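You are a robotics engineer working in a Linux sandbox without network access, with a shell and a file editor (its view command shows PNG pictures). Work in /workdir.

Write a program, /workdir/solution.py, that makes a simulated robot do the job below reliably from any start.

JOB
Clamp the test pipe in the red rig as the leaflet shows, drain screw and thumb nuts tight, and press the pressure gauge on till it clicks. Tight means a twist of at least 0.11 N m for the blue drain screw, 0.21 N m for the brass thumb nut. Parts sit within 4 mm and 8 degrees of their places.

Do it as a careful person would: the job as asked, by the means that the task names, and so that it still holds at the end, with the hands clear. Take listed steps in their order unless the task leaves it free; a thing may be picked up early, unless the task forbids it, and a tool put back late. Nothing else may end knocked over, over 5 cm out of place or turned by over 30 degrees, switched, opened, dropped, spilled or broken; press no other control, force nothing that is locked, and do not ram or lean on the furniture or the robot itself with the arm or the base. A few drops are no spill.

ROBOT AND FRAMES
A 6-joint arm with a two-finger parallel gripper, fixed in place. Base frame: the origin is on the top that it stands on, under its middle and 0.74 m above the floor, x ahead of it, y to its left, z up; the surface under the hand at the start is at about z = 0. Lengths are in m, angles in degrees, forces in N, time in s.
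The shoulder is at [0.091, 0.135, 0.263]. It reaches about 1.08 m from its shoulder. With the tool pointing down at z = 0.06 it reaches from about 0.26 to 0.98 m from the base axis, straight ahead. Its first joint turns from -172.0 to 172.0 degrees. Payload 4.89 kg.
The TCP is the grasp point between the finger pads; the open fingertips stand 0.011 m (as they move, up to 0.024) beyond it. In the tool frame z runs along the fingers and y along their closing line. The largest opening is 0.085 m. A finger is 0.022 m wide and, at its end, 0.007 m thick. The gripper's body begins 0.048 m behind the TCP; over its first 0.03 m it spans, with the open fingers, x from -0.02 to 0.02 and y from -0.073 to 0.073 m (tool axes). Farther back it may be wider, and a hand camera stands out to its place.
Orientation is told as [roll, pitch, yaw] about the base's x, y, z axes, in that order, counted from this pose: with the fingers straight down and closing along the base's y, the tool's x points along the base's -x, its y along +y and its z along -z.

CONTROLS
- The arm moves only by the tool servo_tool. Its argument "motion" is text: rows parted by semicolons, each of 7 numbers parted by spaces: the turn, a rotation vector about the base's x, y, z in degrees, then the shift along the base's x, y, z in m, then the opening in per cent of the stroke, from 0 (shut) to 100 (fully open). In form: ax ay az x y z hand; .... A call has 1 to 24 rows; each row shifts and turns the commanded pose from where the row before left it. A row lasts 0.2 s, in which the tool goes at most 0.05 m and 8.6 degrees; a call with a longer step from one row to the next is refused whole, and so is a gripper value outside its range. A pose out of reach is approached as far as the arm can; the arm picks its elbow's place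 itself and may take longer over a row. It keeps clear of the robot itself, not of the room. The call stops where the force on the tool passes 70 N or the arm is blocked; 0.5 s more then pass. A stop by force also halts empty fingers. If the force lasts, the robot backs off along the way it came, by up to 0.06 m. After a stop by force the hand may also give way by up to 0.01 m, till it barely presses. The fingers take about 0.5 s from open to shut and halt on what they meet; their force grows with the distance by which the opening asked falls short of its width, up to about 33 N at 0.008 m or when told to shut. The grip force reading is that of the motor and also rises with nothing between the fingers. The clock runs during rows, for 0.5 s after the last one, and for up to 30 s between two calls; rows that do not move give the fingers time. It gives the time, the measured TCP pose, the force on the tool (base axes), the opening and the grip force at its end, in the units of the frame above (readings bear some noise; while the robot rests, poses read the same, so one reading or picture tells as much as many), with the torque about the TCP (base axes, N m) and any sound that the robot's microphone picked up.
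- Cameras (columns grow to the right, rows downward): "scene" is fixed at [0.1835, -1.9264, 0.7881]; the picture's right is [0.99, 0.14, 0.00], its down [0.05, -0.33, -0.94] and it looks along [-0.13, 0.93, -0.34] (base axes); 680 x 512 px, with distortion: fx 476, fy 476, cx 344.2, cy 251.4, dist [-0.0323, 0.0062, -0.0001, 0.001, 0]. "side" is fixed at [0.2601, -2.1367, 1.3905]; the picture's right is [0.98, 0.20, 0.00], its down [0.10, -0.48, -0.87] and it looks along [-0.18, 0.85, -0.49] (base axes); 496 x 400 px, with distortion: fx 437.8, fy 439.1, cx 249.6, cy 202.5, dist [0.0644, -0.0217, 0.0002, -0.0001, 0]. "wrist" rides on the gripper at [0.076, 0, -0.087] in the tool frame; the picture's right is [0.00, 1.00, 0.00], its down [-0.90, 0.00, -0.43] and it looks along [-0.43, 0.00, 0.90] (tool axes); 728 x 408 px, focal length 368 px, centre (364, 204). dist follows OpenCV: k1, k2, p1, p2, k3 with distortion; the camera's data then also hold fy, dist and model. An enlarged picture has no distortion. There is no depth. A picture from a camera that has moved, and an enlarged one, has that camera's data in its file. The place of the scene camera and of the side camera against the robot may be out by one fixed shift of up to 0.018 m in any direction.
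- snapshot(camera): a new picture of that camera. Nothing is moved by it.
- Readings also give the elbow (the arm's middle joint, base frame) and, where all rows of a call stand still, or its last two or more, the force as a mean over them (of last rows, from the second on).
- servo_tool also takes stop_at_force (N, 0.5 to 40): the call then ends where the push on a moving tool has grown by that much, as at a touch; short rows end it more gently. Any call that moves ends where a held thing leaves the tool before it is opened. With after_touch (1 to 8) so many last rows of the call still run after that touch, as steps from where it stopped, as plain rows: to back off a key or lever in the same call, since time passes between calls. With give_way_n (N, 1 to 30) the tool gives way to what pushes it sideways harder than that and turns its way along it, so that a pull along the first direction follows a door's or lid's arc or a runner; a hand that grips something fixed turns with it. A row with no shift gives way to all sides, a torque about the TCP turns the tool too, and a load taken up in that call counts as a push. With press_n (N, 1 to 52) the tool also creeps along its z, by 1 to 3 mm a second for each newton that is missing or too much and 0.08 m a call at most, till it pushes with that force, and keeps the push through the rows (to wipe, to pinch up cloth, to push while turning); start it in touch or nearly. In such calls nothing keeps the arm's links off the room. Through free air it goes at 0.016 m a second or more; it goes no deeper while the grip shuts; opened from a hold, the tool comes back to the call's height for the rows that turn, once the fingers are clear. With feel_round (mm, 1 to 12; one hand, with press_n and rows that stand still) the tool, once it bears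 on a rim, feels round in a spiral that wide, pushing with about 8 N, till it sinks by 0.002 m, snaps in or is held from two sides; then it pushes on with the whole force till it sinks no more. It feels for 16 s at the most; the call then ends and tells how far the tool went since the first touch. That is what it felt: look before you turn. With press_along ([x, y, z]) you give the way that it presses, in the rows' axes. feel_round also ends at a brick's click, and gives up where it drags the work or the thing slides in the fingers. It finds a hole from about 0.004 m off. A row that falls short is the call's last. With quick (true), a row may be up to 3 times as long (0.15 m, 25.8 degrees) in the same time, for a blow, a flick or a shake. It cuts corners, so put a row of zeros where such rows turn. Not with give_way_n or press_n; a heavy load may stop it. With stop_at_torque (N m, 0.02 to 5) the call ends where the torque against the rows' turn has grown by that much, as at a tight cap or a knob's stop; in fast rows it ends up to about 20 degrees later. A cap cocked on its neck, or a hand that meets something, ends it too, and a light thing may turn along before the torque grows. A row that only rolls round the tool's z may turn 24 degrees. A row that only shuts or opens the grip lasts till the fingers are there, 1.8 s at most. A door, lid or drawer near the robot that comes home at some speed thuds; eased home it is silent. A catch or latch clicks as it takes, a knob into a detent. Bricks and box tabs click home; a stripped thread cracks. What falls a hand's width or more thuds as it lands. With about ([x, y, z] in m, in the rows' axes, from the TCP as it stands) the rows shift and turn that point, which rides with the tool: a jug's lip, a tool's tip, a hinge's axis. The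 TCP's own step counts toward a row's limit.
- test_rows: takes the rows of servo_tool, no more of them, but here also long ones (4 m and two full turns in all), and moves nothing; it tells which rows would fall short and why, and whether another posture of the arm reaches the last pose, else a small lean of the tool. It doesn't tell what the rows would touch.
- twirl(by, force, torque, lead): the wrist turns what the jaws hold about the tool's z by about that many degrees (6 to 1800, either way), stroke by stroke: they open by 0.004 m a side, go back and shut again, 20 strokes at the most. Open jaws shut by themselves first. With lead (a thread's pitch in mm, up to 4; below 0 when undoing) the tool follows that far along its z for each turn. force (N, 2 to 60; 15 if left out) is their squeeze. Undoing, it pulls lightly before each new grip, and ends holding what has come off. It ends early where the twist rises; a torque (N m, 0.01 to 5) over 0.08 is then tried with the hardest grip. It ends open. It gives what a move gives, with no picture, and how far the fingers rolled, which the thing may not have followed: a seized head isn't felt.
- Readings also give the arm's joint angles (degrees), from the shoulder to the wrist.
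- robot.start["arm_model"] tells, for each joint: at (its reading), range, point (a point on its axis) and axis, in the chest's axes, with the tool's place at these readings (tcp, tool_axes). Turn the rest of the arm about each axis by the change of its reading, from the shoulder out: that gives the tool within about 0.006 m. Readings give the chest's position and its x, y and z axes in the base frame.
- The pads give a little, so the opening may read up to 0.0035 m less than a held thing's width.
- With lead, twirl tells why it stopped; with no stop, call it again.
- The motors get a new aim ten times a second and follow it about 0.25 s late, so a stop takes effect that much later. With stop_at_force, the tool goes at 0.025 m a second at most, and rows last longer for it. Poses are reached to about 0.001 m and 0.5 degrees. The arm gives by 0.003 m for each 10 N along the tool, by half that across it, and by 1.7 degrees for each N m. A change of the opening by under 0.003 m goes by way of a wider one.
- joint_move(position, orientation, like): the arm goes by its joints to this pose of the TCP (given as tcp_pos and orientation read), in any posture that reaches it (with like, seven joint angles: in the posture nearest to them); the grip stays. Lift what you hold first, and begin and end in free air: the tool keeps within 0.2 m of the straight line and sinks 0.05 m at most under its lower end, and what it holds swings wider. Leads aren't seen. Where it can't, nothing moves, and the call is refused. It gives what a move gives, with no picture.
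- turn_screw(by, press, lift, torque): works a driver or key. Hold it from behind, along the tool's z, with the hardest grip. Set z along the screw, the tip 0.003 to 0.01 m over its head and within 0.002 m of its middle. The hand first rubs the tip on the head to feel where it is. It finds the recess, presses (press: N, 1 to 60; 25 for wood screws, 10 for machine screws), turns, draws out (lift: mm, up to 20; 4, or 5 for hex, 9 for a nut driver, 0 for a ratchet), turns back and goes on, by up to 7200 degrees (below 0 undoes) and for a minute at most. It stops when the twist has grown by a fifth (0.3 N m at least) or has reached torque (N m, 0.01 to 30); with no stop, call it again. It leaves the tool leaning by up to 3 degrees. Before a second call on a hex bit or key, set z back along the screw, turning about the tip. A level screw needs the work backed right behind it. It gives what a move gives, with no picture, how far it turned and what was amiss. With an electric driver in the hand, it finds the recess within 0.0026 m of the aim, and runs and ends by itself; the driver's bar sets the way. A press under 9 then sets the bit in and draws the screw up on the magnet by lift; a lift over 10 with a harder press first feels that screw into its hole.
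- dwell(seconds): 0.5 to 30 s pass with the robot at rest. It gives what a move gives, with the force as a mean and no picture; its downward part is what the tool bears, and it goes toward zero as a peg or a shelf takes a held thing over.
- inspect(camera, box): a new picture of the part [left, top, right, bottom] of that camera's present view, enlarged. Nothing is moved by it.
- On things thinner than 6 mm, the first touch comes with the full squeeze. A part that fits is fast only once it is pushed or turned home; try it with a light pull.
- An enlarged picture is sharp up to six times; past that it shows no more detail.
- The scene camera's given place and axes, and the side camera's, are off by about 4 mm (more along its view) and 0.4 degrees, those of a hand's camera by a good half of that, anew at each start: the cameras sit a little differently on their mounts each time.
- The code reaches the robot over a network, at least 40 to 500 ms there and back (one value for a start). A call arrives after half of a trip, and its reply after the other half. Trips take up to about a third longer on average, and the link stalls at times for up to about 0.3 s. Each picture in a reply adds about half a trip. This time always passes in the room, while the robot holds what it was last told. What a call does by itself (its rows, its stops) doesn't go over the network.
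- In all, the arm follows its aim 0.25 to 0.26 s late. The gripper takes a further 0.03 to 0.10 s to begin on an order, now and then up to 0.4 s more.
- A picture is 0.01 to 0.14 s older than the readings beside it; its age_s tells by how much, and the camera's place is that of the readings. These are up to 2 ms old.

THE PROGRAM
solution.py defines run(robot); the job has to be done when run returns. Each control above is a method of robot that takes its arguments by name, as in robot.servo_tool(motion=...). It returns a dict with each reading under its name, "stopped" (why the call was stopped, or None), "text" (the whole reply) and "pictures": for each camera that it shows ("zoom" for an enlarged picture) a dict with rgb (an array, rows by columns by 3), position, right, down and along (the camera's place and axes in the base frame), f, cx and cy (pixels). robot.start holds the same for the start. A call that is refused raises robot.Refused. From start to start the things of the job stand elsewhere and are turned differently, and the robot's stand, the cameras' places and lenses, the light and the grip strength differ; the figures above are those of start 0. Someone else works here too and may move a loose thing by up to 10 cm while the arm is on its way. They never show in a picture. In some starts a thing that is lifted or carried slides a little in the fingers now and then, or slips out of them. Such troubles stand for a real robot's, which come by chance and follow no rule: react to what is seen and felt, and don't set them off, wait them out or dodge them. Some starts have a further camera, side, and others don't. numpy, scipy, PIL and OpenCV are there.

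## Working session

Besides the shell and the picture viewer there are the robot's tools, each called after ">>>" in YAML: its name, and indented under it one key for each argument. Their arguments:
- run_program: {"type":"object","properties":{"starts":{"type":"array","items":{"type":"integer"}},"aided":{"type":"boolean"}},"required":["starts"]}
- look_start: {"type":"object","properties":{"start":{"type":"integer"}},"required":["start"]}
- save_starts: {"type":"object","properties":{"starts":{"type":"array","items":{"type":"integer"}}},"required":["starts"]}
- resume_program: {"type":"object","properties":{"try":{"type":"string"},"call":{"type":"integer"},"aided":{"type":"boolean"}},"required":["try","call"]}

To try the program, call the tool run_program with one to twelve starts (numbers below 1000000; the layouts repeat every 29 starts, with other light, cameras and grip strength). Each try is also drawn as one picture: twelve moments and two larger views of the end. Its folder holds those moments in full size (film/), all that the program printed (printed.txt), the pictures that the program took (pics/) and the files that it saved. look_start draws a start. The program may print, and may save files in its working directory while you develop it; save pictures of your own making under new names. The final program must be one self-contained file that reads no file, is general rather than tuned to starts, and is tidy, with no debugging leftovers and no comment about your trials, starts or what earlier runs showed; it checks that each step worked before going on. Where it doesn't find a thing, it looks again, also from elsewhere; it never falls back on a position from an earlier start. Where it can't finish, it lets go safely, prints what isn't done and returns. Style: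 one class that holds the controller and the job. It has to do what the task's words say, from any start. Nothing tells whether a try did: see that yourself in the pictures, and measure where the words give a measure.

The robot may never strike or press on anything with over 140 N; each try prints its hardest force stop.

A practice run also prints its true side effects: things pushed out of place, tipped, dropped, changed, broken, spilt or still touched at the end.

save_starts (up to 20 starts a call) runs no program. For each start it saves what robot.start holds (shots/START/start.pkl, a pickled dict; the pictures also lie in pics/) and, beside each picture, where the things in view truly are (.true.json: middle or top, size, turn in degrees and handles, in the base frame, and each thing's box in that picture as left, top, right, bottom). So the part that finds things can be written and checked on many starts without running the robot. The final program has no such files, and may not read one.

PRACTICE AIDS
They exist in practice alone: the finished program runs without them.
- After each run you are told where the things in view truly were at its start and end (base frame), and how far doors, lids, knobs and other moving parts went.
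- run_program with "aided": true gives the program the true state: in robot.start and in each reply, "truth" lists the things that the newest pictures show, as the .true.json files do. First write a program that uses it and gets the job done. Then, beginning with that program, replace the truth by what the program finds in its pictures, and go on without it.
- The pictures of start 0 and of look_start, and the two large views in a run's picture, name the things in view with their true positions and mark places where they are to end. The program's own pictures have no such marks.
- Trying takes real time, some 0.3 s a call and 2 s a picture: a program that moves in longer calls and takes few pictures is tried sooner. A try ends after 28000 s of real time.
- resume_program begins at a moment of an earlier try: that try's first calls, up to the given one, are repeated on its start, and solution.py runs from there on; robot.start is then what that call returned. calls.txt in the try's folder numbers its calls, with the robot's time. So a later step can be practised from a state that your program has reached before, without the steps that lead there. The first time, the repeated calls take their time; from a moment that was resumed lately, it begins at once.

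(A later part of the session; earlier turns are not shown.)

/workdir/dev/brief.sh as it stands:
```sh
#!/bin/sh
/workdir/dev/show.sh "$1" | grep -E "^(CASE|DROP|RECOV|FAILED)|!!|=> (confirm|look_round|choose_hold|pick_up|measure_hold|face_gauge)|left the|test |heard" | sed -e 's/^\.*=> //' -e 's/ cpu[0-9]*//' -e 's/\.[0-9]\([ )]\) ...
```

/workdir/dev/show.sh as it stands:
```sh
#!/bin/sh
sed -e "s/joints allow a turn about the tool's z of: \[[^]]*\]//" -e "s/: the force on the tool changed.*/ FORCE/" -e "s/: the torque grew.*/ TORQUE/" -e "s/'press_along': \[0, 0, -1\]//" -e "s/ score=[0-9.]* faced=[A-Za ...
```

```bash
cd /workdir; cat src/a_geometry.py src/b_models.py src/c_robot.py
```

```text
"""Build the leak-test set-up of the leaflet on the red rig.

The hand camera finds the rig and the parts by fitting models of them to the edges in its
pictures. Each part is gripped where the hand has room, measured again between the fingers,
fed in by feel and checked in a last picture. Lengths are in m, angles in degrees.
"""
import re
from functools import lru_cache
from itertools import groupby, product, takewhile
from types import SimpleNamespace

import cv2
import numpy as np
from scipy.spatial.transform import Rotation

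X, Y, Z = np.eye(3)


# ---------------------------------------------------------------- poses and solids

def unit(v):
    return v / np.maximum(np.linalg.norm(v, axis=-1, keepdims=True), 1e-12)


def turn(axis, degrees):
    return Rotation.from_rotvec(np.multiply(axis, degrees), degrees=True).as_matrix()


def frame(place=(0, 0, 0), axes=np.eye(3)):
    pose = np.eye(4)
    pose[:3, :3], pose[:3, 3] = axes, place
    return pose


def carry(pose, points):
    return np.asarray(points) @ pose[:3, :3].T + pose[:3, 3]


def shifted(pose, by):
    return frame(pose[:3, 3] + by, pose[:3, :3])


def angle(a, b):
    return np.degrees(np.arccos(np.clip(unit(a) @ unit(b), -1, 1)))


def heading(pose):
    return np.degrees(np.arctan2(pose[1, 0], pose[0, 0]))


def upright(pose):
    return angle(pose[:3, 2], Z) < 35


def gap(a, b):
    """Level distance between two poses."""
    return np.linalg.norm(a[:2, 3] - b[:2, 3])


def circle(radius, z=0.0, x=0.0, y=0.0, count=12):
    a = np.arange(count) * 2 * np.pi / count
    return np.column_stack([x + radius * np.cos(a), y + radius * np.sin(a), np.full(count, z)])


def prism(outline, low, high, rounded=False, pose=np.eye(4), step=0.004):
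    """A convex block: a counter-clockwise outline drawn out along z.

    Each row of its edges holds a point, the edge's direction, the normals of the two faces that
    meet there, and 1 where the edge shows only as an outline (the side of a cylinder).
    """
    def along(a, b):
        count = max(1, round(np.linalg.norm(b - a) / step))
        return a + (b - a) * ((np.arange(count) + 0.5) / count)[:, None]

    foot = np.column_stack([np.asarray(outline)[:, :2], np.full(len(outline), low)])
    rise = Z * (high - low)
    ways = unit(np.roll(foot, -1, axis=0) - foot)
    sides = np.cross(ways, Z)
    edges = []
    for i, (a, b) in enumerate(zip(foot, np.roll(foot, -1, axis=0))):
        edges += [[*p, *ways[i], *sides[i], *-Z, 0] for p in along(a, b)]
        edges += [[*p, *ways[i], *sides[i], *Z, 0] for p in along(a + rise, b + rise)]
        edges += [[*p, *Z, *sides[i], *sides[i - 1], rounded] for p in along(a, a + rise)]
    edges = np.array(edges, float)
    edges[:, :12] = (edges[:, :12].reshape(-1, 3) @ pose[:3, :3].T).reshape(-1, 12)
    edges[:, :3] += pose[:3, 3]
    normals = np.vstack([sides, -Z, Z]) @ pose[:3, :3].T
    corners = carry(pose, np.vstack([foot, foot + rise]))
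    return SimpleNamespace(corners=corners, normals=normals, edges=edges,
                           limits=(corners @ normals.T).max(axis=0))


def box(xs, ys, zs, **more):
    return prism([(xs[0], ys[0]), (xs[1], ys[0]), (xs[1], ys[1]), (xs[0], ys[1])], *zs, **more)


def cylinder(radius, low, high, x=0.0, y=0.0, **more):
    count = int(np.clip(4 * round(radius / 0.002), 16, 48))
    return prism(circle(radius / np.cos(np.pi / count), 0, x, y, count), low, high, True, **more)


def bore(radius, z, x=0.0, y=0.0, facing=Z):
    """The edges of a hole's mouth."""
    points = circle(radius, z, x, y, int(np.clip(radius / 0.0005, 12, 48)))
    ways = unit(np.cross(Z, points - [x, y, z]))
    return np.array([[*p, *w, *facing, *facing, 0] for p, w in zip(points, ways)])


def through(radius, height, x=0.0):
    return np.vstack([bore(radius, height, x), bore(radius, 0.0, x, facing=-Z)])


def top_edges_only(block):
    """For a block whose sides mirror the table: only the edges of its top show."""
    block.edges = block.edges[(block.edges[:, 11] > 0.5)]
    block.edges[:, 6:9] = Z
    return block


def solid(blocks, bores=(), **facts):
    return SimpleNamespace(blocks=blocks, corners=np.vstack([b.corners for b in blocks]),
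                           edges=np.vstack([b.edges for b in blocks] + list(bores)), **facts)


def lowest(model, pose):
    return carry(pose, model.corners)[:, 2].min()


def resting(model, axes, level=0.0):
    """The pose in which the model, turned so, touches that level."""
    return frame(Z * (level - lowest(model, frame(axes=axes))), axes)


def pierced(model, eye, points, reach=1.0, inset=0.0003):
    """Which lines from the eye to the points (model's axes) run into the model."""
    hit = np.zeros(len(points), bool)
    for block in model.blocks:
        rate = (points - eye) @ block.normals.T
        at = (block.limits - inset - block.normals @ eye) / np.where(rate == 0, 1e-12, rate)
        enter = np.where(rate < 0, at, 0).max(axis=1)
        hit |= enter < np.minimum(np.where(rate >= 0, at, np.inf).min(axis=1), reach)
    return hit


# ---------------------------------------------------------------- the things of the job
# The rig's origin is on the table under its ring; x runs through the studs, -y is its front.

PLATE, STUD, STUD_TOP, BOSS, BOSS_TOP, DIAL = 0.0157, 0.058, 0.1491, -0.070, 0.030, 0.0515
RIG = solid([box((-0.0895, 0.0895), (-0.0873, 0.0475), (0, PLATE)),
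             cylinder(0.0337, PLATE, 0.021), cylinder(0.0096, PLATE, BOSS_TOP, y=BOSS),
             cylinder(0.004, PLATE, STUD_TOP, x=-STUD), cylinder(0.004, PLATE, STUD_TOP, x=STUD)],
            [bore(0.0297, 0.021), bore(0.0055, BOSS_TOP, y=BOSS)])
LEAFLET = solid([prism([(-0.0965, 0), (0.0965, 0), (0.06, 0.265)], -0.21, 0.21, step=0.015,
                       pose=frame(axes=np.column_stack([Y, Z, X])))])

# A part's origin is the middle of its underside. skin: points that show its colour.
PARTS = {
    "screw": solid([cylinder(0.0035, 0, 0.0195), cylinder(0.0117, 0.0195, 0.032)],
                   colour="blue", skin=circle(0.007, 0.03)),
    "seal": solid([cylinder(0.0277, 0, 0.008), cylinder(0.0203, 0.008, 0.0192)],
                  colour="dark", skin=circle(0.012, 0.019)),
    "pipe": solid([cylinder(0.0239, 0, 0.08)], [through(0.021, 0.08)],
                  colour="black", skin=circle(0.015, 0.078)),
    "plug": solid([cylinder(0.0205, 0, 0.012), cylinder(0.0277, 0.012, 0.02),
                   cylinder(0.009, 0.02, 0.0365), cylinder(0.005, 0.0365, 0.051)],
                  colour="orange", skin=circle(0.021, 0.018)),
    "bar": solid([top_edges_only(box((-0.075, 0.075), (-0.02, 0.02), (0, 0.012)))],
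                 [bore(0.01, 0.012), bore(0.005, 0.012, -STUD), bore(0.005, 0.012, STUD)],
                 colour="metal", skin=np.array([(x, y, 0.012) for y in (-0.013, 0.013)
                                                for x in np.linspace(-0.065, 0.065, 8)])),
    "washer": solid([cylinder(0.011, 0, 0.008)], [through(0.0054, 0.008)],
                    colour="grey", skin=circle(0.008, 0.007)),
    "nut": solid([cylinder(0.009, 0, 0.005), cylinder(0.0146, 0.005, 0.0158)],
                 [through(0.0045, 0.0158)], colour="brass", skin=circle(0.01, 0.0158)),
    "gauge": solid([cylinder(0.01, 0, 0.026),
                    cylinder(0.025, -0.0105, 0.0105, pose=frame((0, 0, DIAL), turn(X, 90)))],
                   colour="metal", skin=np.array([(x, y, 0.073) for y in (-0.006, 0.006)
                                                  for x in (-0.01, -0.003, 0.003, 0.01)])),
}

# The tilts at which a part may lie after a fall, and the tilt from which it still rights itself.
FALLEN = {"screw": (66, 90, 180), "seal": (180,), "pipe": (90,), "plug": (90, 126),
          "bar": (), "washer": (90,), "nut": (90, 180), "gauge": (90,)}
RIGHTS_ITSELF = {"seal": 70, "pipe": 20, "plug": 45, "washer": 60, "nut": 70}

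# The pads' gap, the height of the grip's middle, how deep that lies in the pads, the height
# that the pads stay above, and the directions from which the part can be gripped so. A part is
# fitted in its first grip; one that has fallen over is taken by its last.
ALL_ROUND = range(0, 360, 10)
GRIPS = {"screw": [(0.0246, 0.0255, 0.007, 0.002, ALL_ROUND)],
         "seal": [(0.041, 0.015, 0.0055, 0.0095, ALL_ROUND), (0.056, 0.004, 0.007, 0.001, ALL_ROUND)],
         "pipe": [(0.0486, 0.060, 0.012, 0.002, ALL_ROUND)],
         "plug": [(0.0178, 0.030, 0.008, 0.022, ALL_ROUND), (0.056, 0.016, 0.009, 0.002, ALL_ROUND)],
         "bar": [(0.040, 0.007, 0.005, 0.002, (0, 180))],
         "washer": [(0.021, 0.0055, 0.004, 0.0015, ALL_ROUND)],
         "nut": [(0.030, 0.011, 0.007, 0.002, ALL_ROUND)],
         "gauge": [(0.024, DIAL, 0.012, 0.002, (0, 180)), (0.050, DIAL, 0.010, 0.002, (90, 270))]}

# The leaflet's steps: the part, its place on the rig, the heights of its underside where it
# begins to enter and where it slides no farther, and the headings that it may have.
STEPS = [SimpleNamespace(kind=kind, place=np.array(place), entry=entry, stop=stop, yaws=yaws)
         for kind, place, entry, stop, yaws in [
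             ("screw", (0, BOSS, 0.019), BOSS_TOP, 0.0265, ALL_ROUND),
             ("seal", (0, 0, 0.016), 0.021, 0.016, ALL_ROUND),
             ("pipe", (0, 0, 0.024), 0.036, 0.024, ALL_ROUND),
             ("plug", (0, 0, 0.092), 0.104, 0.092, ALL_ROUND),
             ("bar", (0, 0, 0.112), 0.150, 0.112, (0, 180)),
             ("washer", (-STUD, 0, 0.124), 0.150, 0.124, ALL_ROUND),
             ("washer", (STUD, 0, 0.124), 0.150, 0.124, ALL_ROUND),
             ("nut", (-STUD, 0, 0.132), 0.150, 0.139, ALL_ROUND),
             ("nut", (STUD, 0, 0.132), 0.150, 0.139, ALL_ROUND),
             ("gauge", (0, 0, 0.129), 0.144, 0.129, (0,))]]
RESTS_ON = {"pipe": "seal", "plug": "pipe", "gauge": "plug"}
TWISTS, PITCH, FREE_TURNS = {"screw": 0.16, "nut": 0.25}, 0.00125, 3.6


# ---------------------------------------------------------------- the robot's shape

STROKE, PAD = 0.085, 0.011
CAMERA, CAMERA_LEAN = np.array([0.076, 0.0, -0.087]), 25.6
DOWN = np.diag([-1.0, 1.0, -1.0])
HUB = np.array([0.06, 0.0, 0.263])
UPPER_ARM, FOREARM, SIDESTEP, WRIST, HAND = 0.425, 0.392, 0.134, 0.1, 0.242
REACH, ROLL_RANGE = (0.162, 0.811), 168
ROBOT_FOOT = solid([box((-0.3, 0.15), (-0.22, 0.12), (0, 0.095), step=1)])
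BALL = unit(np.array([p for p in product((-1, 0, 1), repeat=3) if any(p)], float))


def fingertip(width):
    """How far the fingertips stand beyond the TCP."""
    return np.sqrt(0.05715 ** 2 - (width / 2 - 0.0052) ** 2) - 0.0326


def finger_boxes(width):
    """The x, y and z ranges that the fingers take up."""
    half, tip = width / 2, fingertip(width)
    boxes = [((-PAD, PAD), (half, half + 0.007), (tip - 0.04, tip)),
             ((-PAD, PAD), (half, half + 0.0135), (tip - 0.045, tip - 0.007)),
             ((-0.02, 0.02), (half, half + 0.024), (tip - 0.07, tip - 0.036)),
             ((-0.02, 0.02), (half, 0.073), (-0.09, tip - 0.056))]
    return boxes + [(xs, (-ys[1], -ys[0]), zs) for xs, ys, zs in boxes]


def fingers(width):
    return solid([box(*ranges, step=1) for ranges in finger_boxes(width)])


def lattice(*ranges):
    """Points on the faces of a box."""
    ticks = [np.linspace(low, high, 2 + int((high - low) / 0.007)) for low, high in ranges]
    points = np.stack(np.meshgrid(*ticks), axis=-1).reshape(-1, 3)
    return points[((points == points.min(axis=0)) | (points == points.max(axis=0))).any(axis=1)]


@lru_cache
def hand_points(width):
    """Points on the fingers, the gripper's body, its plug and its camera."""
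    boxes = finger_boxes(width) + [((-0.02, 0.02), (-0.04, 0.04), (-0.08, -0.048)),
                                   ((-0.054, -0.031), (-0.016, 0.016), (-0.12, -0.08)),
                                   ((0.038, 0.102), (-0.016, 0.016), (-0.12, -0.08))]
    rings = [circle(0.038, z, count=32) for z in np.arange(-0.078, -0.17, -0.008)]
    return np.vstack([lattice(*ranges) for ranges in boxes] + rings)


def wrist_axes(place, way):
    """The axis of the arm's hinges and that of its last joint but one."""
    x, y, _ = place - HAND * way - HUB
    swing = np.arctan2(y, x) - np.arcsin(min(1.0, SIDESTEP / np.hypot(x, y)))
    hinge = np.array([-np.sin(swing), np.cos(swing), 0])
    return hinge, unit(np.cross(way, hinge))


def roll_of(tool):
    """The angle of the last joint."""
    link = wrist_axes(tool[:3, 3], tool[:3, 2])[1]
    return np.degrees(np.arctan2(-tool[:3, 0] @ np.cross(tool[:3, 2], link), -tool[:3, 0] @ link))


def tool_at(place, way, roll):
    ahead = turn(way, roll) @ -wrist_axes(place, way)[1]
    return frame(place, np.column_stack([ahead, np.cross(way, ahead), way]))


def camera_at(eye, way, yaw):
    """The tool's pose in which its camera looks that way from there."""
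    up = turn(Z, yaw) @ X
    up = unit(up - way * (up @ way))
    axes = np.column_stack([up, np.cross(way, up), way]) @ turn(Y, CAMERA_LEAN)
    return frame(eye - axes @ CAMERA, axes)


def arm_points(tool):
    """Points on the arm's links with the tool in that pose; None where it is out of reach."""
    place, way = tool[:3, 3], tool[:3, 2]
    hinge, link = wrist_axes(place, way)
    shoulder, wrist = HUB + SIDESTEP * hinge, place - HAND * way
    bend = wrist - WRIST * link
    span = np.linalg.norm(bend - shoulder)
    if not REACH[0] < span < REACH[1] or abs(roll_of(tool)) > ROLL_RANGE:
        return None
    out, part = (bend - shoulder) / span, (UPPER_ARM ** 2 - FOREARM ** 2 + span ** 2) / (2 * span)
    elbow = shoulder + part * out + np.sqrt(UPPER_ARM ** 2 - part ** 2) * np.cross(out, hinge)
    links = [(shoulder, elbow, 12, 0.06), (elbow - 0.127 * hinge, bend - 0.127 * hinge, 14, 0.045),
             (bend - 0.14 * hinge, bend, 6, 0.045), (bend - 0.02 * link, wrist + 0.02 * link, 6, 0.045),
             (wrist - 0.02 * way, wrist + 0.08 * way, 5, 0.045)]
    return np.vstack([(np.linspace(a, b, count)[:, None] + radius * BALL).reshape(-1, 3)
                      for a, b, count, radius in links])


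def lifted(tool, height):
    """The pose raised to that height, and drawn in where the arm doesn't reach it up there."""
    tool = shifted(tool, Z * (height - tool[2, 3]))
    inward = unit((HUB - tool[:3, 3]) * (1, 1, 0))
    poses = (shifted(tool, inward * way) for by in np.arange(0, 0.15, 0.01) for way in (by, -by))
    return next((pose for pose in poses if arm_points(pose) is not None), tool)


def row(start, goal):
    """The turn and the shift that lead from one pose to the next."""
    spin = Rotation.from_matrix(goal[:3, :3] @ start[:3, :3].T).as_rotvec(degrees=True)
    return np.concatenate([spin, goal[:3, 3] - start[:3, 3]])


def between(start, goal, stride=0.04):
    """Poses a row apart that lead round the base, with the last joint inside its range."""
    def terms(tool):
        x, y, z = tool[:3, 3] - HUB
        return np.array([np.hypot(x, y), np.arctan2(y, x), z, roll_of(tool), *tool[:3, 2]])

    count = 1
    while True:
        poses = [tool_at(HUB + [far * np.cos(swing), far * np.sin(swing), z], unit(np.array(way)), roll)
                 for far, swing, z, roll, *way in np.linspace(terms(start), terms(goal), count + 1)]
        steps = np.array([row(a, b) for a, b in zip(poses, poses[1:])])
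        excess = max(np.linalg.norm(steps[:, :3], axis=1).max() / 7,
                     np.linalg.norm(steps[:, 3:], axis=1).max() / stride)
        if excess <= 1:
            return poses[1:]
        count = int(np.ceil(count * excess))


def holds(kind, pose):
    """The ways to grip a part that lies so: the tool's pose in the part's axes, the pads' gap,
    and how far the tool leans from the part's axis and is off its middle."""
    offsets = np.arange(-5, 6) * 0.0125 if kind == "bar" else (0,)
    slants = (0, -10, 10, -20, 20, -30, 30, -38, 38, -45, 45, -52, 52, -60, 60)
    grips = GRIPS[kind] if upright(pose) else GRIPS[kind][-1:]
    for (width, middle, depth, floor, yaws), slant, offset in product(grips, slants, offsets):
        room = middle - floor
        if not upright(pose):
            room = carry(pose, middle * Z)[2] - lowest(PARTS[kind], pose) - 0.002
        sine, cosine = abs(np.sin(np.radians(slant))), np.cos(np.radians(slant))
        from_side = min(PAD, room / (2 * sine + 1e-6))
        from_end = min(depth, (room - from_side * sine) / cosine)
        pinch = np.array([np.sign(-slant) * (PAD - from_side), 0, fingertip(width) - from_end])
        for yaw in yaws:
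            up = pose[2, :3] @ turn(Z, yaw)
            if abs(up[1]) < (0.35 if upright(pose) else 0.1):
                lean = slant + (0 if upright(pose) else np.degrees(np.arctan2(up[0], up[2])))
                axes = turn(Z, yaw) @ turn(Y, lean) @ DOWN
                yield SimpleNamespace(pose=frame((offset, 0, middle) - axes @ pinch, axes), width=width,
                                      lean=angle(axes[:, 2], -Z), offset=abs(offset))


# ---------------------------------------------------------------- the map of heights

CELL, MAP_CORNER, CLUTTER, TALLEST_LOOSE = 0.002, np.array([-0.3, -1.15]), 0.024, 0.085
MAP = np.dstack([*np.meshgrid(MAP_CORNER[0] + CELL * np.arange(780), MAP_CORNER[1] + CELL * np.arange(1150)),
                 np.zeros((1150, 780))]).astype(np.float32)


def cells(points):
    return (points[..., :2] - MAP_CORNER) / CELL


def disc(radius):
    return cv2.getStructuringElement(cv2.MORPH_ELLIPSE, (2 * round(radius / CELL) + 1,) * 2)


def heights_of(things):
    """The top of these things over each cell of the map."""
    heights = np.zeros(MAP.shape[:2], np.float32)
    for model, pose in things:
        for block in model.blocks:
            corners, normals = carry(pose, block.corners), block.normals @ pose[:3, :3].T
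            hull = cv2.convexHull(np.rint(cells(corners)).astype(np.int32))
            under = cv2.fillConvexPoly(np.zeros(heights.shape, np.uint8), hull, 1).nonzero()
            normals = normals[normals[:, 2] > 0.1]
            tops = ((corners @ normals.T).max(axis=0) - MAP[under] @ normals.T) / normals[:, 2]
            heights[under] = np.maximum(heights[under], tops.min(axis=1))
    return heights
```

```bash
cd /workdir; cat src/d_vision.py src/e_search.py; ls runs | tail -20
```

```text
# ---------------------------------------------------------------- pictures

TABLE_GREEN = np.array([95.5, 116.0, 98.0])


def make_view(picture, tool=None, width=None, mount=np.eye(4)):
    """A picture with its camera's pose; mount corrects a hand camera's seat on the tool."""
    axes = Rotation.from_matrix(np.array([picture[k] for k in ("right", "down", "along")]).T)
    told = frame(picture["position"], axes.as_matrix())
    view = SimpleNamespace(image=cv2.GaussianBlur(picture["rgb"].astype(np.float32), (0, 0), 0.7),
                           focal=picture["f"], centre=np.array([picture["cx"], picture["cy"]]) - 0.5,
                           told=told, pose=told, tool=tool, screens=[])
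    if tool is not None:
        view.screens.append((fingers(width), tool))
        remount(view, mount)
    return view


def remount(view, mount):
    view.pose = view.tool @ mount @ np.linalg.inv(view.tool) @ view.told


def project(view, points):
    local = (points - view.pose[:3, 3]) @ view.pose[:3, :3]
    return view.centre + view.focal * local[..., :2] / np.maximum(local[..., 2:], 0.005)


def rays(view, pixels):
    flat = (np.asarray(pixels, float) - view.centre) / view.focal
    return np.column_stack([flat, np.ones(len(flat))]) @ view.pose[:3, :3].T


def on_level(view, pixels, z):
    """Where the pixels' lines of sight meet a level plane."""
    ways, eye = rays(view, pixels), view.pose[:3, 3]
    return eye + ways * (z - eye[2]) / np.minimum(ways[:, 2:], -1e-3)


def in_picture(view, pixels, margin=2):
    size = np.array(view.image.shape[1::-1])
    return ((pixels >= margin) & (pixels < size - 1 - margin)).all(axis=-1)


def lookup(layer, pixels, *more):
    u, v = np.moveaxis(np.rint(pixels).astype(int), -1, 0)
    return layer[(v.clip(0, layer.shape[0] - 1), u.clip(0, layer.shape[1] - 1), *more)]


def silhouette(view, things, grow=0):
    mask = np.zeros(view.image.shape[:2], np.uint8)
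    for model, pose in things:
        for block in model.blocks:
            pixels = project(view, carry(pose, block.corners)).clip(-2e4, 2e4)
            cv2.fillConvexPoly(mask, cv2.convexHull(np.rint(pixels).astype(np.int32)), 1)
    return cv2.dilate(mask, np.ones((2 * grow + 1,) * 2, np.uint8)) > 0


def redness(image):
    r, g, b = np.moveaxis(image, 2, 0)
    return (r > 1.55 * g) & (r > 1.55 * b) & (g - b < 0.13 * r) & (r > 40)


def colours(view):
    """Masks of the colours in a picture, with the table's green as the standard of the light."""
    if not hasattr(view, "masks"):
        r, g, b = np.moveaxis(view.image, 2, 0)
        green = (g > 1.08 * r) & (g > 1.04 * b) & (g > 35)
        light = np.median(view.image[green], axis=0) if green.mean() > 0.02 else TABLE_GREEN
        view.balanced = view.image * (TABLE_GREEN / light).astype(np.float32)
        r, g, b = np.moveaxis(view.balanced + 1, 2, 0)
        r, b = r / g, b / g
        table = (r < 0.91) & (b < 0.93) & (b > 0.65) & (r > 0.6) & (g > 24)
        plain = ~table & (np.abs(r - 1) < 0.14 + 4 / g) & (np.abs(b - 1) < 0.16 + 4 / g)
        view.masks = dict(
            table=table, blue=(b > 1.25) & (r < 0.9) & (g > 30), black=g < 24,
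            orange=(r > 1.55) & (b < 0.76) & (g > 35), dark=plain & (g > 24) & (g < 90),
            brass=((r > 0.92) & (r < 1.55) & (b < 0.75) & (g > 40)) | ((g > 205) & (r < 1.3)),
            grey=plain & (g < 165), metal=plain & (g > 70) & (b > 0.925 * r))
    return view.masks


def screened(view, points, screens):
    """Which points lie behind the fingers or behind those other things."""
    behind = np.zeros(len(points), bool)
    for screen, where in [*view.screens, *screens]:
        back = np.linalg.inv(where)
        behind |= pierced(screen, carry(back, view.pose[:3, 3]), carry(back, points), inset=0.0)
    return behind


def outlines(view, model, pose, screens=()):
    """The model's edges that the camera can see: points, their normals and which are its rim."""
    back = np.linalg.inv(pose)
    eye, edges = carry(back, view.pose[:3, 3]), model.edges
    one, other = (((eye - edges[:, :3]) * edges[:, k:k + 3]).sum(axis=1) > 0 for k in (6, 9))
    edges = edges[np.where(edges[:, 12] > 0, one ^ other, one | other)]
    edges = edges[~pierced(model, eye, edges[:, :3])]
    normals = unit(np.cross(edges[:, 3:6], edges[:, :3] - eye))
    normals *= np.where((normals * (edges[:, 6:9] + edges[:, 9:12])).sum(axis=1) < 0, -1, 1)[:, None]
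    rim = ~pierced(model, eye, edges[:, :3] + 0.0005 * normals, reach=np.inf)
    mouth = (edges[:, 6:9] == edges[:, 9:12]).all(axis=1)
    points, normals = carry(pose, edges[:, :3]), normals @ pose[:3, :3].T
    seen = in_picture(view, project(view, points)) & ~screened(view, points, screens)
    share = seen[rim | mouth].mean() if (rim | mouth).any() else 0.0
    return SimpleNamespace(points=points[seen], normals=normals[seen], rim=rim[seen],
                           mouth=mouth[seen], share=share)


def edge_gaps(view, lines, reach):
    """How far, in m along the normals, the picture's edges lie from the model's; nan for none."""
    sight = lines.points - view.pose[:3, 3]
    across = lines.normals @ view.pose[:3, :2]
    scale = view.focal / (sight @ view.pose[:3, 2] * np.linalg.norm(across, axis=1))
    across = unit(across)
    span = max(2.0, reach * np.median(scale))
    steps = np.arange(-np.ceil(span) - 2, np.ceil(span) + 2.1, 0.5)
    spots = project(view, lines.points)[:, None] + steps[:, None] * across[:, None]
    beside = 1.5 * across[:, None, ::-1] * (1, -1)
    left, middle, right = (cv2.remap(view.image, (spots + k * beside).astype(np.float32), None,
                                     cv2.INTER_CUBIC, borderMode=cv2.BORDER_REPLICATE)
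                           for k in (-1, 0, 1))
    profile = (left + middle + right) / 3
    slope = np.linalg.norm(profile[:, 2:] - profile[:, :-2], axis=2)
    slant = np.linalg.norm(left - right, axis=2)[:, 2:-2] / 3
    before, here, after = slope[:, :-2], slope[:, 1:-1], slope[:, 2:]
    peak = (here >= before) & (here > after) & (here > 4) & (slant < 0.6 * here)
    best = (np.sqrt(here) * peak * np.exp(-(steps[2:-2] / span) ** 2)).argmax(axis=1)
    before, here, after, peak = (a[np.arange(len(best)), best] for a in (before, here, after, peak))
    found = steps[2:-2][best] + 0.25 * (before - after) / np.minimum(before - 2 * here + after, -1e-6)
    return np.where(peak, found / scale, np.nan), scale


def fit(views, model, pose, slack, reaches, screens=(), mount=None):
    """Move a model until its edges lie on those of the pictures.

    slack tells how far it may shift (m) and turn (degrees) along and about the base's axes. With
    a mount, the camera's seat on the tool is fitted as well, in place.
    """
    slack = np.concatenate([slack[:3], np.radians(slack[3:]), [0.005] * 3 + [0.01] * 3])
    moved = np.zeros(12)
    for reach in reaches:
        rows, gaps, noise = [], [], []
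        for view in views:
            lines = outlines(view, model, pose, screens)
            if not len(lines.points):
                continue
            off, scale = edge_gaps(view, lines, reach)
            at, n, axes = lines.points, lines.normals, view.tool[:3, :3]
            seat = np.hstack([n @ axes, np.cross(at - view.tool[:3, 3], n) @ axes])
            good = np.isfinite(off)
            rows.append(np.hstack([n, np.cross(at - pose[:3, 3], n), -seat * (mount is not None)])[good])
            gaps.append(off[good])
            noise.append(np.maximum(0.4 / scale, 0.0002)[good] * np.where(lines.rim | lines.mouth, 1, 2)[good])
        if sum(map(len, gaps)) < 8:
            break
        rows, gaps, noise = np.vstack(rows), np.concatenate(gaps), np.concatenate(noise)
        step = np.zeros(12)
        for loose in (0.8, 0.5, 0.3, 0.2, 0.15):
            weight = 1 / (1 + ((gaps - rows @ step) / np.maximum(loose * reach, noise)) ** 2) ** 2
            weighted = rows.T * weight / (3 * noise) ** 2
            step = np.linalg.solve(weighted @ rows + np.diag(slack ** -2.0),
                                   weighted @ gaps - moved / slack ** 2)
        moved += step
        pose = frame(pose[:3, 3] + step[:3], Rotation.from_rotvec(step[3:6]).as_matrix() @ pose[:3, :3])
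        if mount is not None:
            mount[:] = frame(step[6:9], Rotation.from_rotvec(step[9:]).as_matrix()) @ mount
            for view in views:
                remount(view, mount)
    return pose


def support(view, model, pose, screens=()):
    """The share of the model's rim and holes, as far as in sight, that has an edge on it."""
    lines = outlines(view, model, pose, screens)
    telling = lines.rim | lines.mouth
    if telling.sum() < 8:
        return 0.0
    off, scale = edge_gaps(view, lines, 0.001)
    return (np.abs(np.nan_to_num(off, nan=1)) < np.maximum(1 / scale, 0.0007))[telling].mean()


def red_plates(view):
    """Rough poses of the red patches that have about the size of the rig's plate, best first."""
    red = cv2.morphologyEx(redness(view.image).astype(np.uint8), cv2.MORPH_CLOSE, np.ones((3, 3)))
    found = []
    for contour in cv2.findContours(red, cv2.RETR_EXTERNAL, cv2.CHAIN_APPROX_NONE)[0]:
        rim = on_level(view, cv2.convexHull(contour)[:, 0], PLATE)[:, :2].astype(np.float32)
        middle, sides, yaw = cv2.minAreaRect(rim)
        misfit = abs(cv2.contourArea(rim) / 0.0245 - 1)
        if misfit < 0.6 and 0.25 < np.hypot(*middle) < 1.05:
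            found.append((misfit, frame((*middle, 0), turn(Z, yaw + 90 * (sides[0] < sides[1])))))
    return [pose for _, pose in sorted(found, key=lambda f: f[0])]


def find_rig(view):
    """The rig's pose in a picture from above, or None."""
    tries = [fit([view], RIG, plate @ frame(axes=turn(Z, yaw)) @ frame((0, 0.02, 0)),
                 (0.02, 0.02, 0.005, 0.3, 0.3, 10), (0.008, 0.005, 0.003, 0.002))
             for plate in red_plates(view) for yaw in (0, 180)]
    best = max(tries, key=lambda pose: support(view, RIG, pose), default=None)
    return best if best is not None and support(view, RIG, best) > 0.6 else None


def shows_table(views, points):
    """Which points of the table some picture shows bare."""
    bare = np.zeros(points.shape[:-1], bool)
    for view in views:
        pixels = project(view, points)
        bare |= in_picture(view, pixels) & lookup(colours(view)["table"], pixels)
    return bare


def find_leaflet(views, rig):
    """The leaflet stands behind the rig, with bare table before its foot and beside its ends."""
    cell, corner = 0.004, np.array([-0.6, 0.0])
    xs, ys = np.meshgrid(corner[0] + cell * np.arange(300), corner[1] + cell * np.arange(150))
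    bare = shows_table(views, carry(rig, np.dstack([xs, ys, 0 * xs])))
    marks = [(x, y, sign) for x in np.linspace(-0.2, 0.2, 11)
             for y, sign in ((-0.102, 1), (-0.091, -1), (-0.06, -1))]
    marks += [(side * x, y, sign) for side in (-1, 1) for y in (-0.09, -0.082, -0.074)
              for x, sign in ((0.219, 1), (0.204, -1))]
    marks = np.array(marks)
    places = np.mgrid[-0.24:0.24:0.005, 0.2:0.46:cell].reshape(2, -1).T
    best = (-np.inf, None)
    for yaw in range(-30, 31, 2):
        spots = places[:, None] + marks[:, :2] @ turn(Z, yaw)[:2, :2].T
        score = lookup(bare, (spots - corner) / cell) @ marks[:, 2]
        if score.max() > best[0]:
            best = (score.max(), rig @ frame((*places[score.argmax()], 0), turn(Z, yaw)))
    return best[1]


def edge_field(view):
    """For each of eight directions, how clear an edge lies near each pixel."""
    if not hasattr(view, "field"):
        gx, gy = (cv2.Sobel(view.image, cv2.CV_32F, *d, scale=0.125) for d in ((1, 0), (0, 1)))
        xx, yy, xy = (gx * gx).sum(axis=2), (gy * gy).sum(axis=2), (gx * gy).sum(axis=2)
        way, size = 0.5 * np.arctan2(2 * xy, xx - yy), np.sqrt(xx + yy)
        clear = np.clip((size - 2) / (size + 4), 0, 1)
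        spread = max(1, round(0.002 * view.focal / view.pose[2, 3]))
        near = cv2.getStructuringElement(cv2.MORPH_ELLIPSE, (2 * spread + 1,) * 2)
        view.field = np.dstack([cv2.dilate(clear * np.cos(way - np.float32(k * np.pi / 8)) ** 8, near)
                                for k in range(8)])
    return view.field


def rest_poses(kind, tilt, level):
    """The poses of a part that lies at that tilt on that level, turned every way that matters."""
    yaws = dict(bar=range(0, 180, 5), gauge=range(0, 180, 12)).get(kind, [0])
    tipped = turn(X if kind == "gauge" else Y, tilt)
    return [resting(PARTS[kind], turn(Z, yaw) @ tipped, level)
            for yaw in (range(0, 360, 12) if tilt % 180 else yaws)]


def likeness(view, kind, pose):
    """From 0 to 1, how well the picture shows that part in that pose."""
    model, masks = PARTS[kind], colours(view)
    lines = outlines(view, model, pose)
    if lines.share < 0.5 or not lines.rim.any():
        return 0.0
    around = project(view, (lines.points + 0.003 * lines.normals)[lines.rim])
    apart = 1 - lookup(masks[model.colour], around).mean() / 2 - lookup(~masks["table"], around).mean() / 4
    colour = lookup(masks[model.colour], project(view, carry(pose, model.skin))).mean()
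    return support(view, model, pose) * colour * apart * lines.share ** 0.5


def fit_lying(view, kind, pose):
    """Fit a part that rests on something to one picture. The bar may have an end propped up."""
    if kind != "bar":
        return fit([view], PARTS[kind], pose, (0.01, 0.01, 0.0002, 0.1, 0.1, 10), (0.003, 0.002, 0.001))
    tries = []
    for tilt in (0, -7, 7, -14, 14):
        rest = resting(PARTS[kind], turn(Z, heading(pose)) @ turn(Y, tilt))
        top = carry(rest, 0.012 * Z)
        middle = on_level(view, project(view, carry(pose, [0.012 * Z])), top[2])[0]
        tries.append(fit([view], PARTS[kind], shifted(rest, middle - top), (0.01, 0.01, 0.006, 6, 6, 8),
                         (0.006, 0.004, 0.002, 0.001)))
    return max(tries, key=lambda p: support(view, PARTS[kind], p))


def sweep(view, model, mask, pixels, rest):
    """Slide the model, resting so, over these pixels: its best places with their scores."""
    skin = carry(rest, model.skin)
    shifts = on_level(view, pixels, skin[:, 2].mean()) - skin.mean(axis=0)
    colour = lookup(mask, project(view, skin + shifts[:, None])).mean(axis=1)
    shifts, colour = shifts[colour > 0.6], colour[colour > 0.6]
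    if not len(shifts):
        return []
    middle = shifts.mean(axis=0)
    lines = outlines(view, model, shifted(rest, middle))
    points, normals = (a[lines.rim | lines.mouth] for a in (lines.points, lines.normals))
    if len(points) < 10:
        return []
    across = normals @ view.pose[:3, :2]
    way = np.rint(np.arctan2(across[:, 1], across[:, 0]) * 8 / np.pi).astype(int) % 8
    edges = lookup(edge_field(view), project(view, points - middle + shifts[:, None]), way)
    score, best = colour * edges.mean(axis=1), []
    while len(best) < 3 and score.max() > 0.22:
        i = score.argmax()
        best.append(SimpleNamespace(score=score[i], pose=shifted(rest, shifts[i])))
        score = score * (np.linalg.norm(shifts - shifts[i], axis=1) > 0.015)
    return best


def same_place(kind, a, b, apart=0.02):
    """Whether two poses put a part of that kind in about the same place."""
    middle = frame(PARTS[kind].corners.mean(axis=0))
    return gap(a @ middle, b @ middle) < apart


def strongest(kind, finds, apart, rivals=1):
    """The finds in the order of their scores, with so many at most in one place."""
    kept = []
    for find in sorted(finds, key=lambda f: -f.score):
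        if sum(same_place(kind, k.pose, find.pose, apart) for k in kept) < rivals:
            kept.append(find)
    return kept


def find_in(view, kind, tilt, level, fixed):
    """Where one picture may show such a part, lying at that tilt on the table or on the rig."""
    model, rests, masks = PARTS[kind], rest_poses(kind, tilt, level), colours(view)
    size = view.focal / view.pose[2, 3]
    top = np.zeros(view.image.shape[:2], np.uint8)
    green = cv2.morphologyEx(masks["table"].astype(np.uint8), cv2.MORPH_OPEN, np.ones((9, 9)))
    if green.any():
        cv2.fillConvexPoly(top, cv2.convexHull(cv2.findNonZero(green)), 1)
    mask = masks[model.colour] & (cv2.dilate(top, np.ones((9, 9))) > 0) & ~silhouette(view, view.screens, 1)
    if level:
        mask &= silhouette(view, fixed[:1], round(0.03 * size))
    pixels = np.argwhere(mask & silhouette(view, fixed))[:, ::-1]
    height = carry(rests[0], model.skin)[:, 2].max()
    mask[tuple(pixels[screened(view, on_level(view, pixels, height), fixed)].T[::-1])] = False
    patches = cv2.morphologyEx(mask.astype(np.uint8), cv2.MORPH_OPEN, np.ones((2, 2)))
    patches = cv2.morphologyEx(patches, cv2.MORPH_CLOSE, np.ones((round(0.02 * size) | 1,) * 2))
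    count, labels = cv2.connectedComponents(patches)
    stride, finds = max(1, round(0.0025 * size)), []
    for label in range(1, count):
        pixels = np.argwhere(labels[::stride, ::stride] == label)[:, ::-1] * stride
        for rest in rests if len(pixels) > 8 else ():
            finds += sweep(view, model, mask, pixels, rest)
    finds = strongest(kind, finds, 0.03 if kind == "bar" else 0.015, 2)[:4 if kind == "bar" else 14]
    for find in finds:
        find.pose = fit_lying(view, kind, find.pose)
        find.score = likeness(view, kind, find.pose)
    return strongest(kind, [find for find in finds if find.score > 0.25], 0.015)


def weigh(views, kind, pose, fixed):
    """Fit a part to all pictures that ought to show it, lying flat or propped up, and score it."""
    model, finds = PARTS[kind], []
    views = [view for view in views if outlines(view, model, pose, fixed).share > 0.8]
    for sink, tip, weight in ((0.0002, 0.1, 1.0), (0.005, 6, 1.0 if kind == "bar" else 0.85)):
        fitted = fit(views, model, pose, (0.01, 0.01, sink, tip, tip, 10), (0.005, 0.003, 0.002, 0.001), fixed)
        fitted = shifted(fitted, Z * max(0.0, -lowest(model, fitted)))
        score = weight * sum(likeness(view, kind, fitted) for view in views) / (len(views) + 0.6)
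        finds.append(SimpleNamespace(kind=kind, pose=fitted, score=score, views=views))
    return max(finds, key=lambda find: find.score)


def parts_in(views, kind, fixed, fallen):
    """The loose parts of a kind, each with the poses that it may have, the likeliest first."""
    finds = []
    for tilt, level in product((0, *FALLEN[kind]), (0, PLATE)) if fallen else [(0, 0)]:
        seen = [find for view in views for find in find_in(view, kind, tilt, level, fixed)]
        finds += strongest(kind, [weigh(views, kind, find.pose, fixed)
                                  for find in strongest(kind, seen, 0.015, 2)], 0.015)
    parts = [part for part in strongest(kind, finds, 0.02) if part.score > 0.25]
    for part in parts:
        rivals = [find for find in finds if same_place(kind, find.pose, part.pose) and find.score > part.score / 2]
        part.poses, part.faced = [find.pose for find in strongest(kind, rivals, 1, 4)], False
    return parts


def dial_marks(view, pose, side):
    """How much dark print that flat face of the gauge bears: the dial has some, the back none."""
    u, v = np.mgrid[-0.018:0.018:49j, -0.018:0.018:49j]
    pixels = project(view, carry(pose, np.dstack([u, 0 * u + 0.0115 * side, DIAL + v])))
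    face = cv2.remap(view.image.mean(axis=2), pixels.astype(np.float32), None, cv2.INTER_LINEAR)
    marks = cv2.morphologyEx(face, cv2.MORPH_BLACKHAT, np.ones((7, 7)))
    return marks[np.hypot(u, v) < 0.018].mean() / np.median(face)
019_start0
019_start3
020_start0
020_start1
020_start12
020_start16
020_start17
020_start2
020_start21
020_start3
020_start4
020_start5
020_start6
020_start8
021_start0
021_start10
021_start13
021_start3
021_start7
021_start9
```

```bash
cd /workdir; for s in 10 13; do echo "=== $s"; dev/brief.sh runs/021_start$s/log.txt 190 | awk '/^CASE gauge/{p=1;print;next} /^CASE/{p=0} p' | head -50; done
```

```text
=== 10
CASE gauge
face_gauge None {gauge (739 -381 0)y-134 t0.0}
hold width=0.024 lean=0.000 cost=0.232} direct
look_round None TRUE [((738 -382 0) -135 0)]
confirm False {gauge (739 -381 0)y-134 t0.0} TRUE [((738 -382 0) -135 0)]
look_round None {gauge (738 -380 0)y45 t0.0}[0] TRUE [((738 -382 0) -135 0)]
face_gauge None {gauge (738 -380 0)y-135 t0.0}
hold width=0.024 lean=0.000 cost=0.234} direct
look_round None TRUE [((738 -382 0) -135 0)]
confirm False {gauge (738 -380 0)y-135 t0.0} TRUE [((738 -382 0) -135 0)]
look_round None {gauge (738 -381 0)y45 t0.0}[0] TRUE [((738 -382 0) -135 0)]
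face_gauge None {gauge (738 -381 0)y-135 t0.0}
hold width=0.024 lean=0.000 cost=0.236} direct
look_round None TRUE [((738 -382 0) -135 0)]
confirm False {gauge (738 -381 0)y-135 t0.0} TRUE [((738 -382 0) -135 0)]
look_round None TRUE [((738 -382 0) -135 0)]
look_round None {gauge (739 -381 0)y45 t0.0}[0] TRUE [((738 -382 0) -135 0)]
face_gauge None {gauge (739 -381 0)y-135 t0.0}
hold width=0.024 lean=0.000 cost=0.234} direct
look_round None TRUE [((738 -382 0) -135 0)]
confirm False {gauge (739 -381 0)y-135 t0.0} TRUE [((738 -382 0) -135 0)]
look_round None TRUE [((738 -382 0) -135 0)]
look_round None {gauge (738 -381 0)y45 t0.0}[0] TRUE [((738 -382 0) -135 0)]
face_gauge None {gauge (738 -381 0)y-135 t0.0}
hold width=0.024 lean=0.000 cost=0.235} direct
look_round None {gauge (738 -380 0)y45 t0.0}[0] TRUE [((738 -382 0) -135 0)]
confirm False {gauge (738 -381 0)y-135 t0.0} TRUE [((738 -382 0) -135 0)]
face_gauge None {gauge (738 -380 0)y-135 t0.0}
hold width=0.024 lean=0.000 cost=0.233} direct
look_round None TRUE [((738 -382 0) -135 0)]
confirm False {gauge (738 -380 0)y-135 t0.0} TRUE [((738 -382 0) -135 0)]
look_round None {gauge (738 -381 0)y44 t0.0}[0] TRUE [((738 -382 0) -135 0)]
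face_gauge None {gauge (738 -381 0)y-136 t0.0}
hold width=0.024 lean=0.000 cost=0.235} direct
look_round None TRUE [((738 -382 0) -135 0)]
confirm False {gauge (738 -381 0)y-136 t0.0} TRUE [((738 -382 0) -135 0)]
look_round None TRUE [((738 -382 0) -135 0)]
look_round None {gauge (738 -381 0)y45 t0.6}[1] TRUE [((738 -382 0) -135 0)]
face_gauge None {gauge (738 -381 0)y-135 t0.6}
hold width=0.024 lean=0.000 cost=0.235} direct
look_round None TRUE [((738 -382 0) -135 0)]
confirm False {gauge (738 -381 0)y-135 t0.6} TRUE [((738 -382 0) -135 0)]
look_round None TRUE [((738 -382 0) -135 0)]
look_round None {gauge (739 -381 0)y45 t0.0}[0] TRUE [((738 -382 0) -135 0)]
face_gauge None {gauge (739 -381 0)y-135 t0.0}
hold width=0.024 lean=0.000 cost=0.234} direct
look_round None TRUE [((738 -382 0) -135 0)]
confirm False {gauge (739 -381 0)y-135 t0.0} TRUE [((738 -382 0) -135 0)]
look_round None {gauge (738 -380 0)y45 t0.0}[0] TRUE [((738 -382 0) -135 0)]
face_gauge None {gauge (738 -380 0)y-135 t0.0}
=== 13
CASE gauge
face_gauge None {gauge (624 -334 0)y145 t0.0}
hold width=0.024 lean=0.000 cost=0.305} aside
confirm True {gauge (624 -334 0)y143 t0.0} TRUE [((624 -335 0) 145 0)]
hold width=0.024 lean=0.000 cost=0.303} aside
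pick_up True
measure_hold None in tool (1 0 63) tilt -0 was (1 -0 63) base (540 -469 95)y120 t1 TRUE [((540 -469 95) 120 0)]
hold width=0.024 lean=0.000 cost=0.001} aside
confirm True {gauge (541 -469 -0)y120 t0.0} TRUE [((540 -470 0) 120 0)]
hold width=0.024 lean=0.000 cost=0.001} aside
pick_up True
measure_hold None in tool (-0 0 63) tilt 0 was (-0 -0 62) base (540 -469 94)y120 t0 TRUE [((540 -470 94) 120 0)]
hold width=0.024 lean=0.000 cost=0.002} aside
confirm True {gauge (540 -468 -0)y120 t0.0} TRUE [((539 -470 0) 120 0)]
hold width=0.024 lean=0.000 cost=0.000} aside
pick_up True
measure_hold None in tool (-0 0 63) tilt 0 was (0 -0 63) base (540 -470 95)y120 t1 TRUE [((540 -470 95) 120 0)]
hold width=0.024 lean=0.000 cost=0.002} aside
confirm True {gauge (541 -468 -0)y120 t0.0} TRUE [((540 -470 0) 120 0)]
hold width=0.024 lean=0.000 cost=0.001} aside
pick_up True
measure_hold None in tool (0 0 63) tilt 0 was (0 -0 63) base (539 -470 96)y120 t1 TRUE [((539 -470 95) 120 0)]
hold width=0.024 lean=0.000 cost=0.001} aside
confirm True {gauge (541 -469 -0)y120 t0.0} TRUE [((540 -470 0) 120 0)]
hold width=0.024 lean=0.000 cost=0.001} aside
pick_up True
measure_hold None in tool (0 0 63) tilt -0 was (0 -0 63) base (540 -470 95)y120 t0 TRUE [((540 -470 95) 120 0)]
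hold width=0.024 lean=0.000 cost=0.002} aside
confirm True {gauge (540 -468 -0)y120 t0.0} TRUE [((540 -470 0) 120 0)]
hold width=0.024 lean=0.000 cost=0.001} aside
pick_up True
measure_hold None in tool (-0 0 64) tilt -0 was (-0 -0 64) base (540 -470 94)y120 t0 TRUE [((540 -470 95) 120 0)]
hold width=0.024 lean=0.000 cost=0.002} aside
confirm True {gauge (540 -469 -0)y120 t0.0} TRUE [((539 -470 0) 120 0)]
hold width=0.024 lean=0.000 cost=0.001} aside
pick_up True
measure_hold None in tool (-0 0 63) tilt -0 was (-0 -0 63) base (540 -469 95)y120 t0 TRUE [((540 -470 95) 120 0)]
hold width=0.024 lean=0.000 cost=0.002} aside
confirm True {gauge (541 -469 0)y120 t0.0} TRUE [((540 -470 0) 120 0)]
hold width=0.024 lean=0.000 cost=0.000} aside
pick_up True
measure_hold None in tool (-0 0 63) tilt -0 was (-0 -0 63) base (540 -470 95)y120 t0 TRUE [((540 -470 95) 120 0)]
hold width=0.024 lean=0.000 cost=0.001} aside
confirm True {gauge (541 -469 -0)y120 t0.0} TRUE [((540 -470 0) 120 0)]
hold width=0.024 lean=0.000 cost=0.000} aside
pick_up True
measure_hold None in tool (-0 0 63) tilt -0 was (-0 -0 63) base (539 -469 95)y120 t0 TRUE [((539 -469 95) 120 0)]
hold width=0.024 lean=0.000 cost=0.001} aside
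confirm True {gauge (541 -469 -0)y120 t0.0} TRUE [((540 -470 0) 120 0)]
hold width=0.024 lean=0.000 cost=0.001} aside
```

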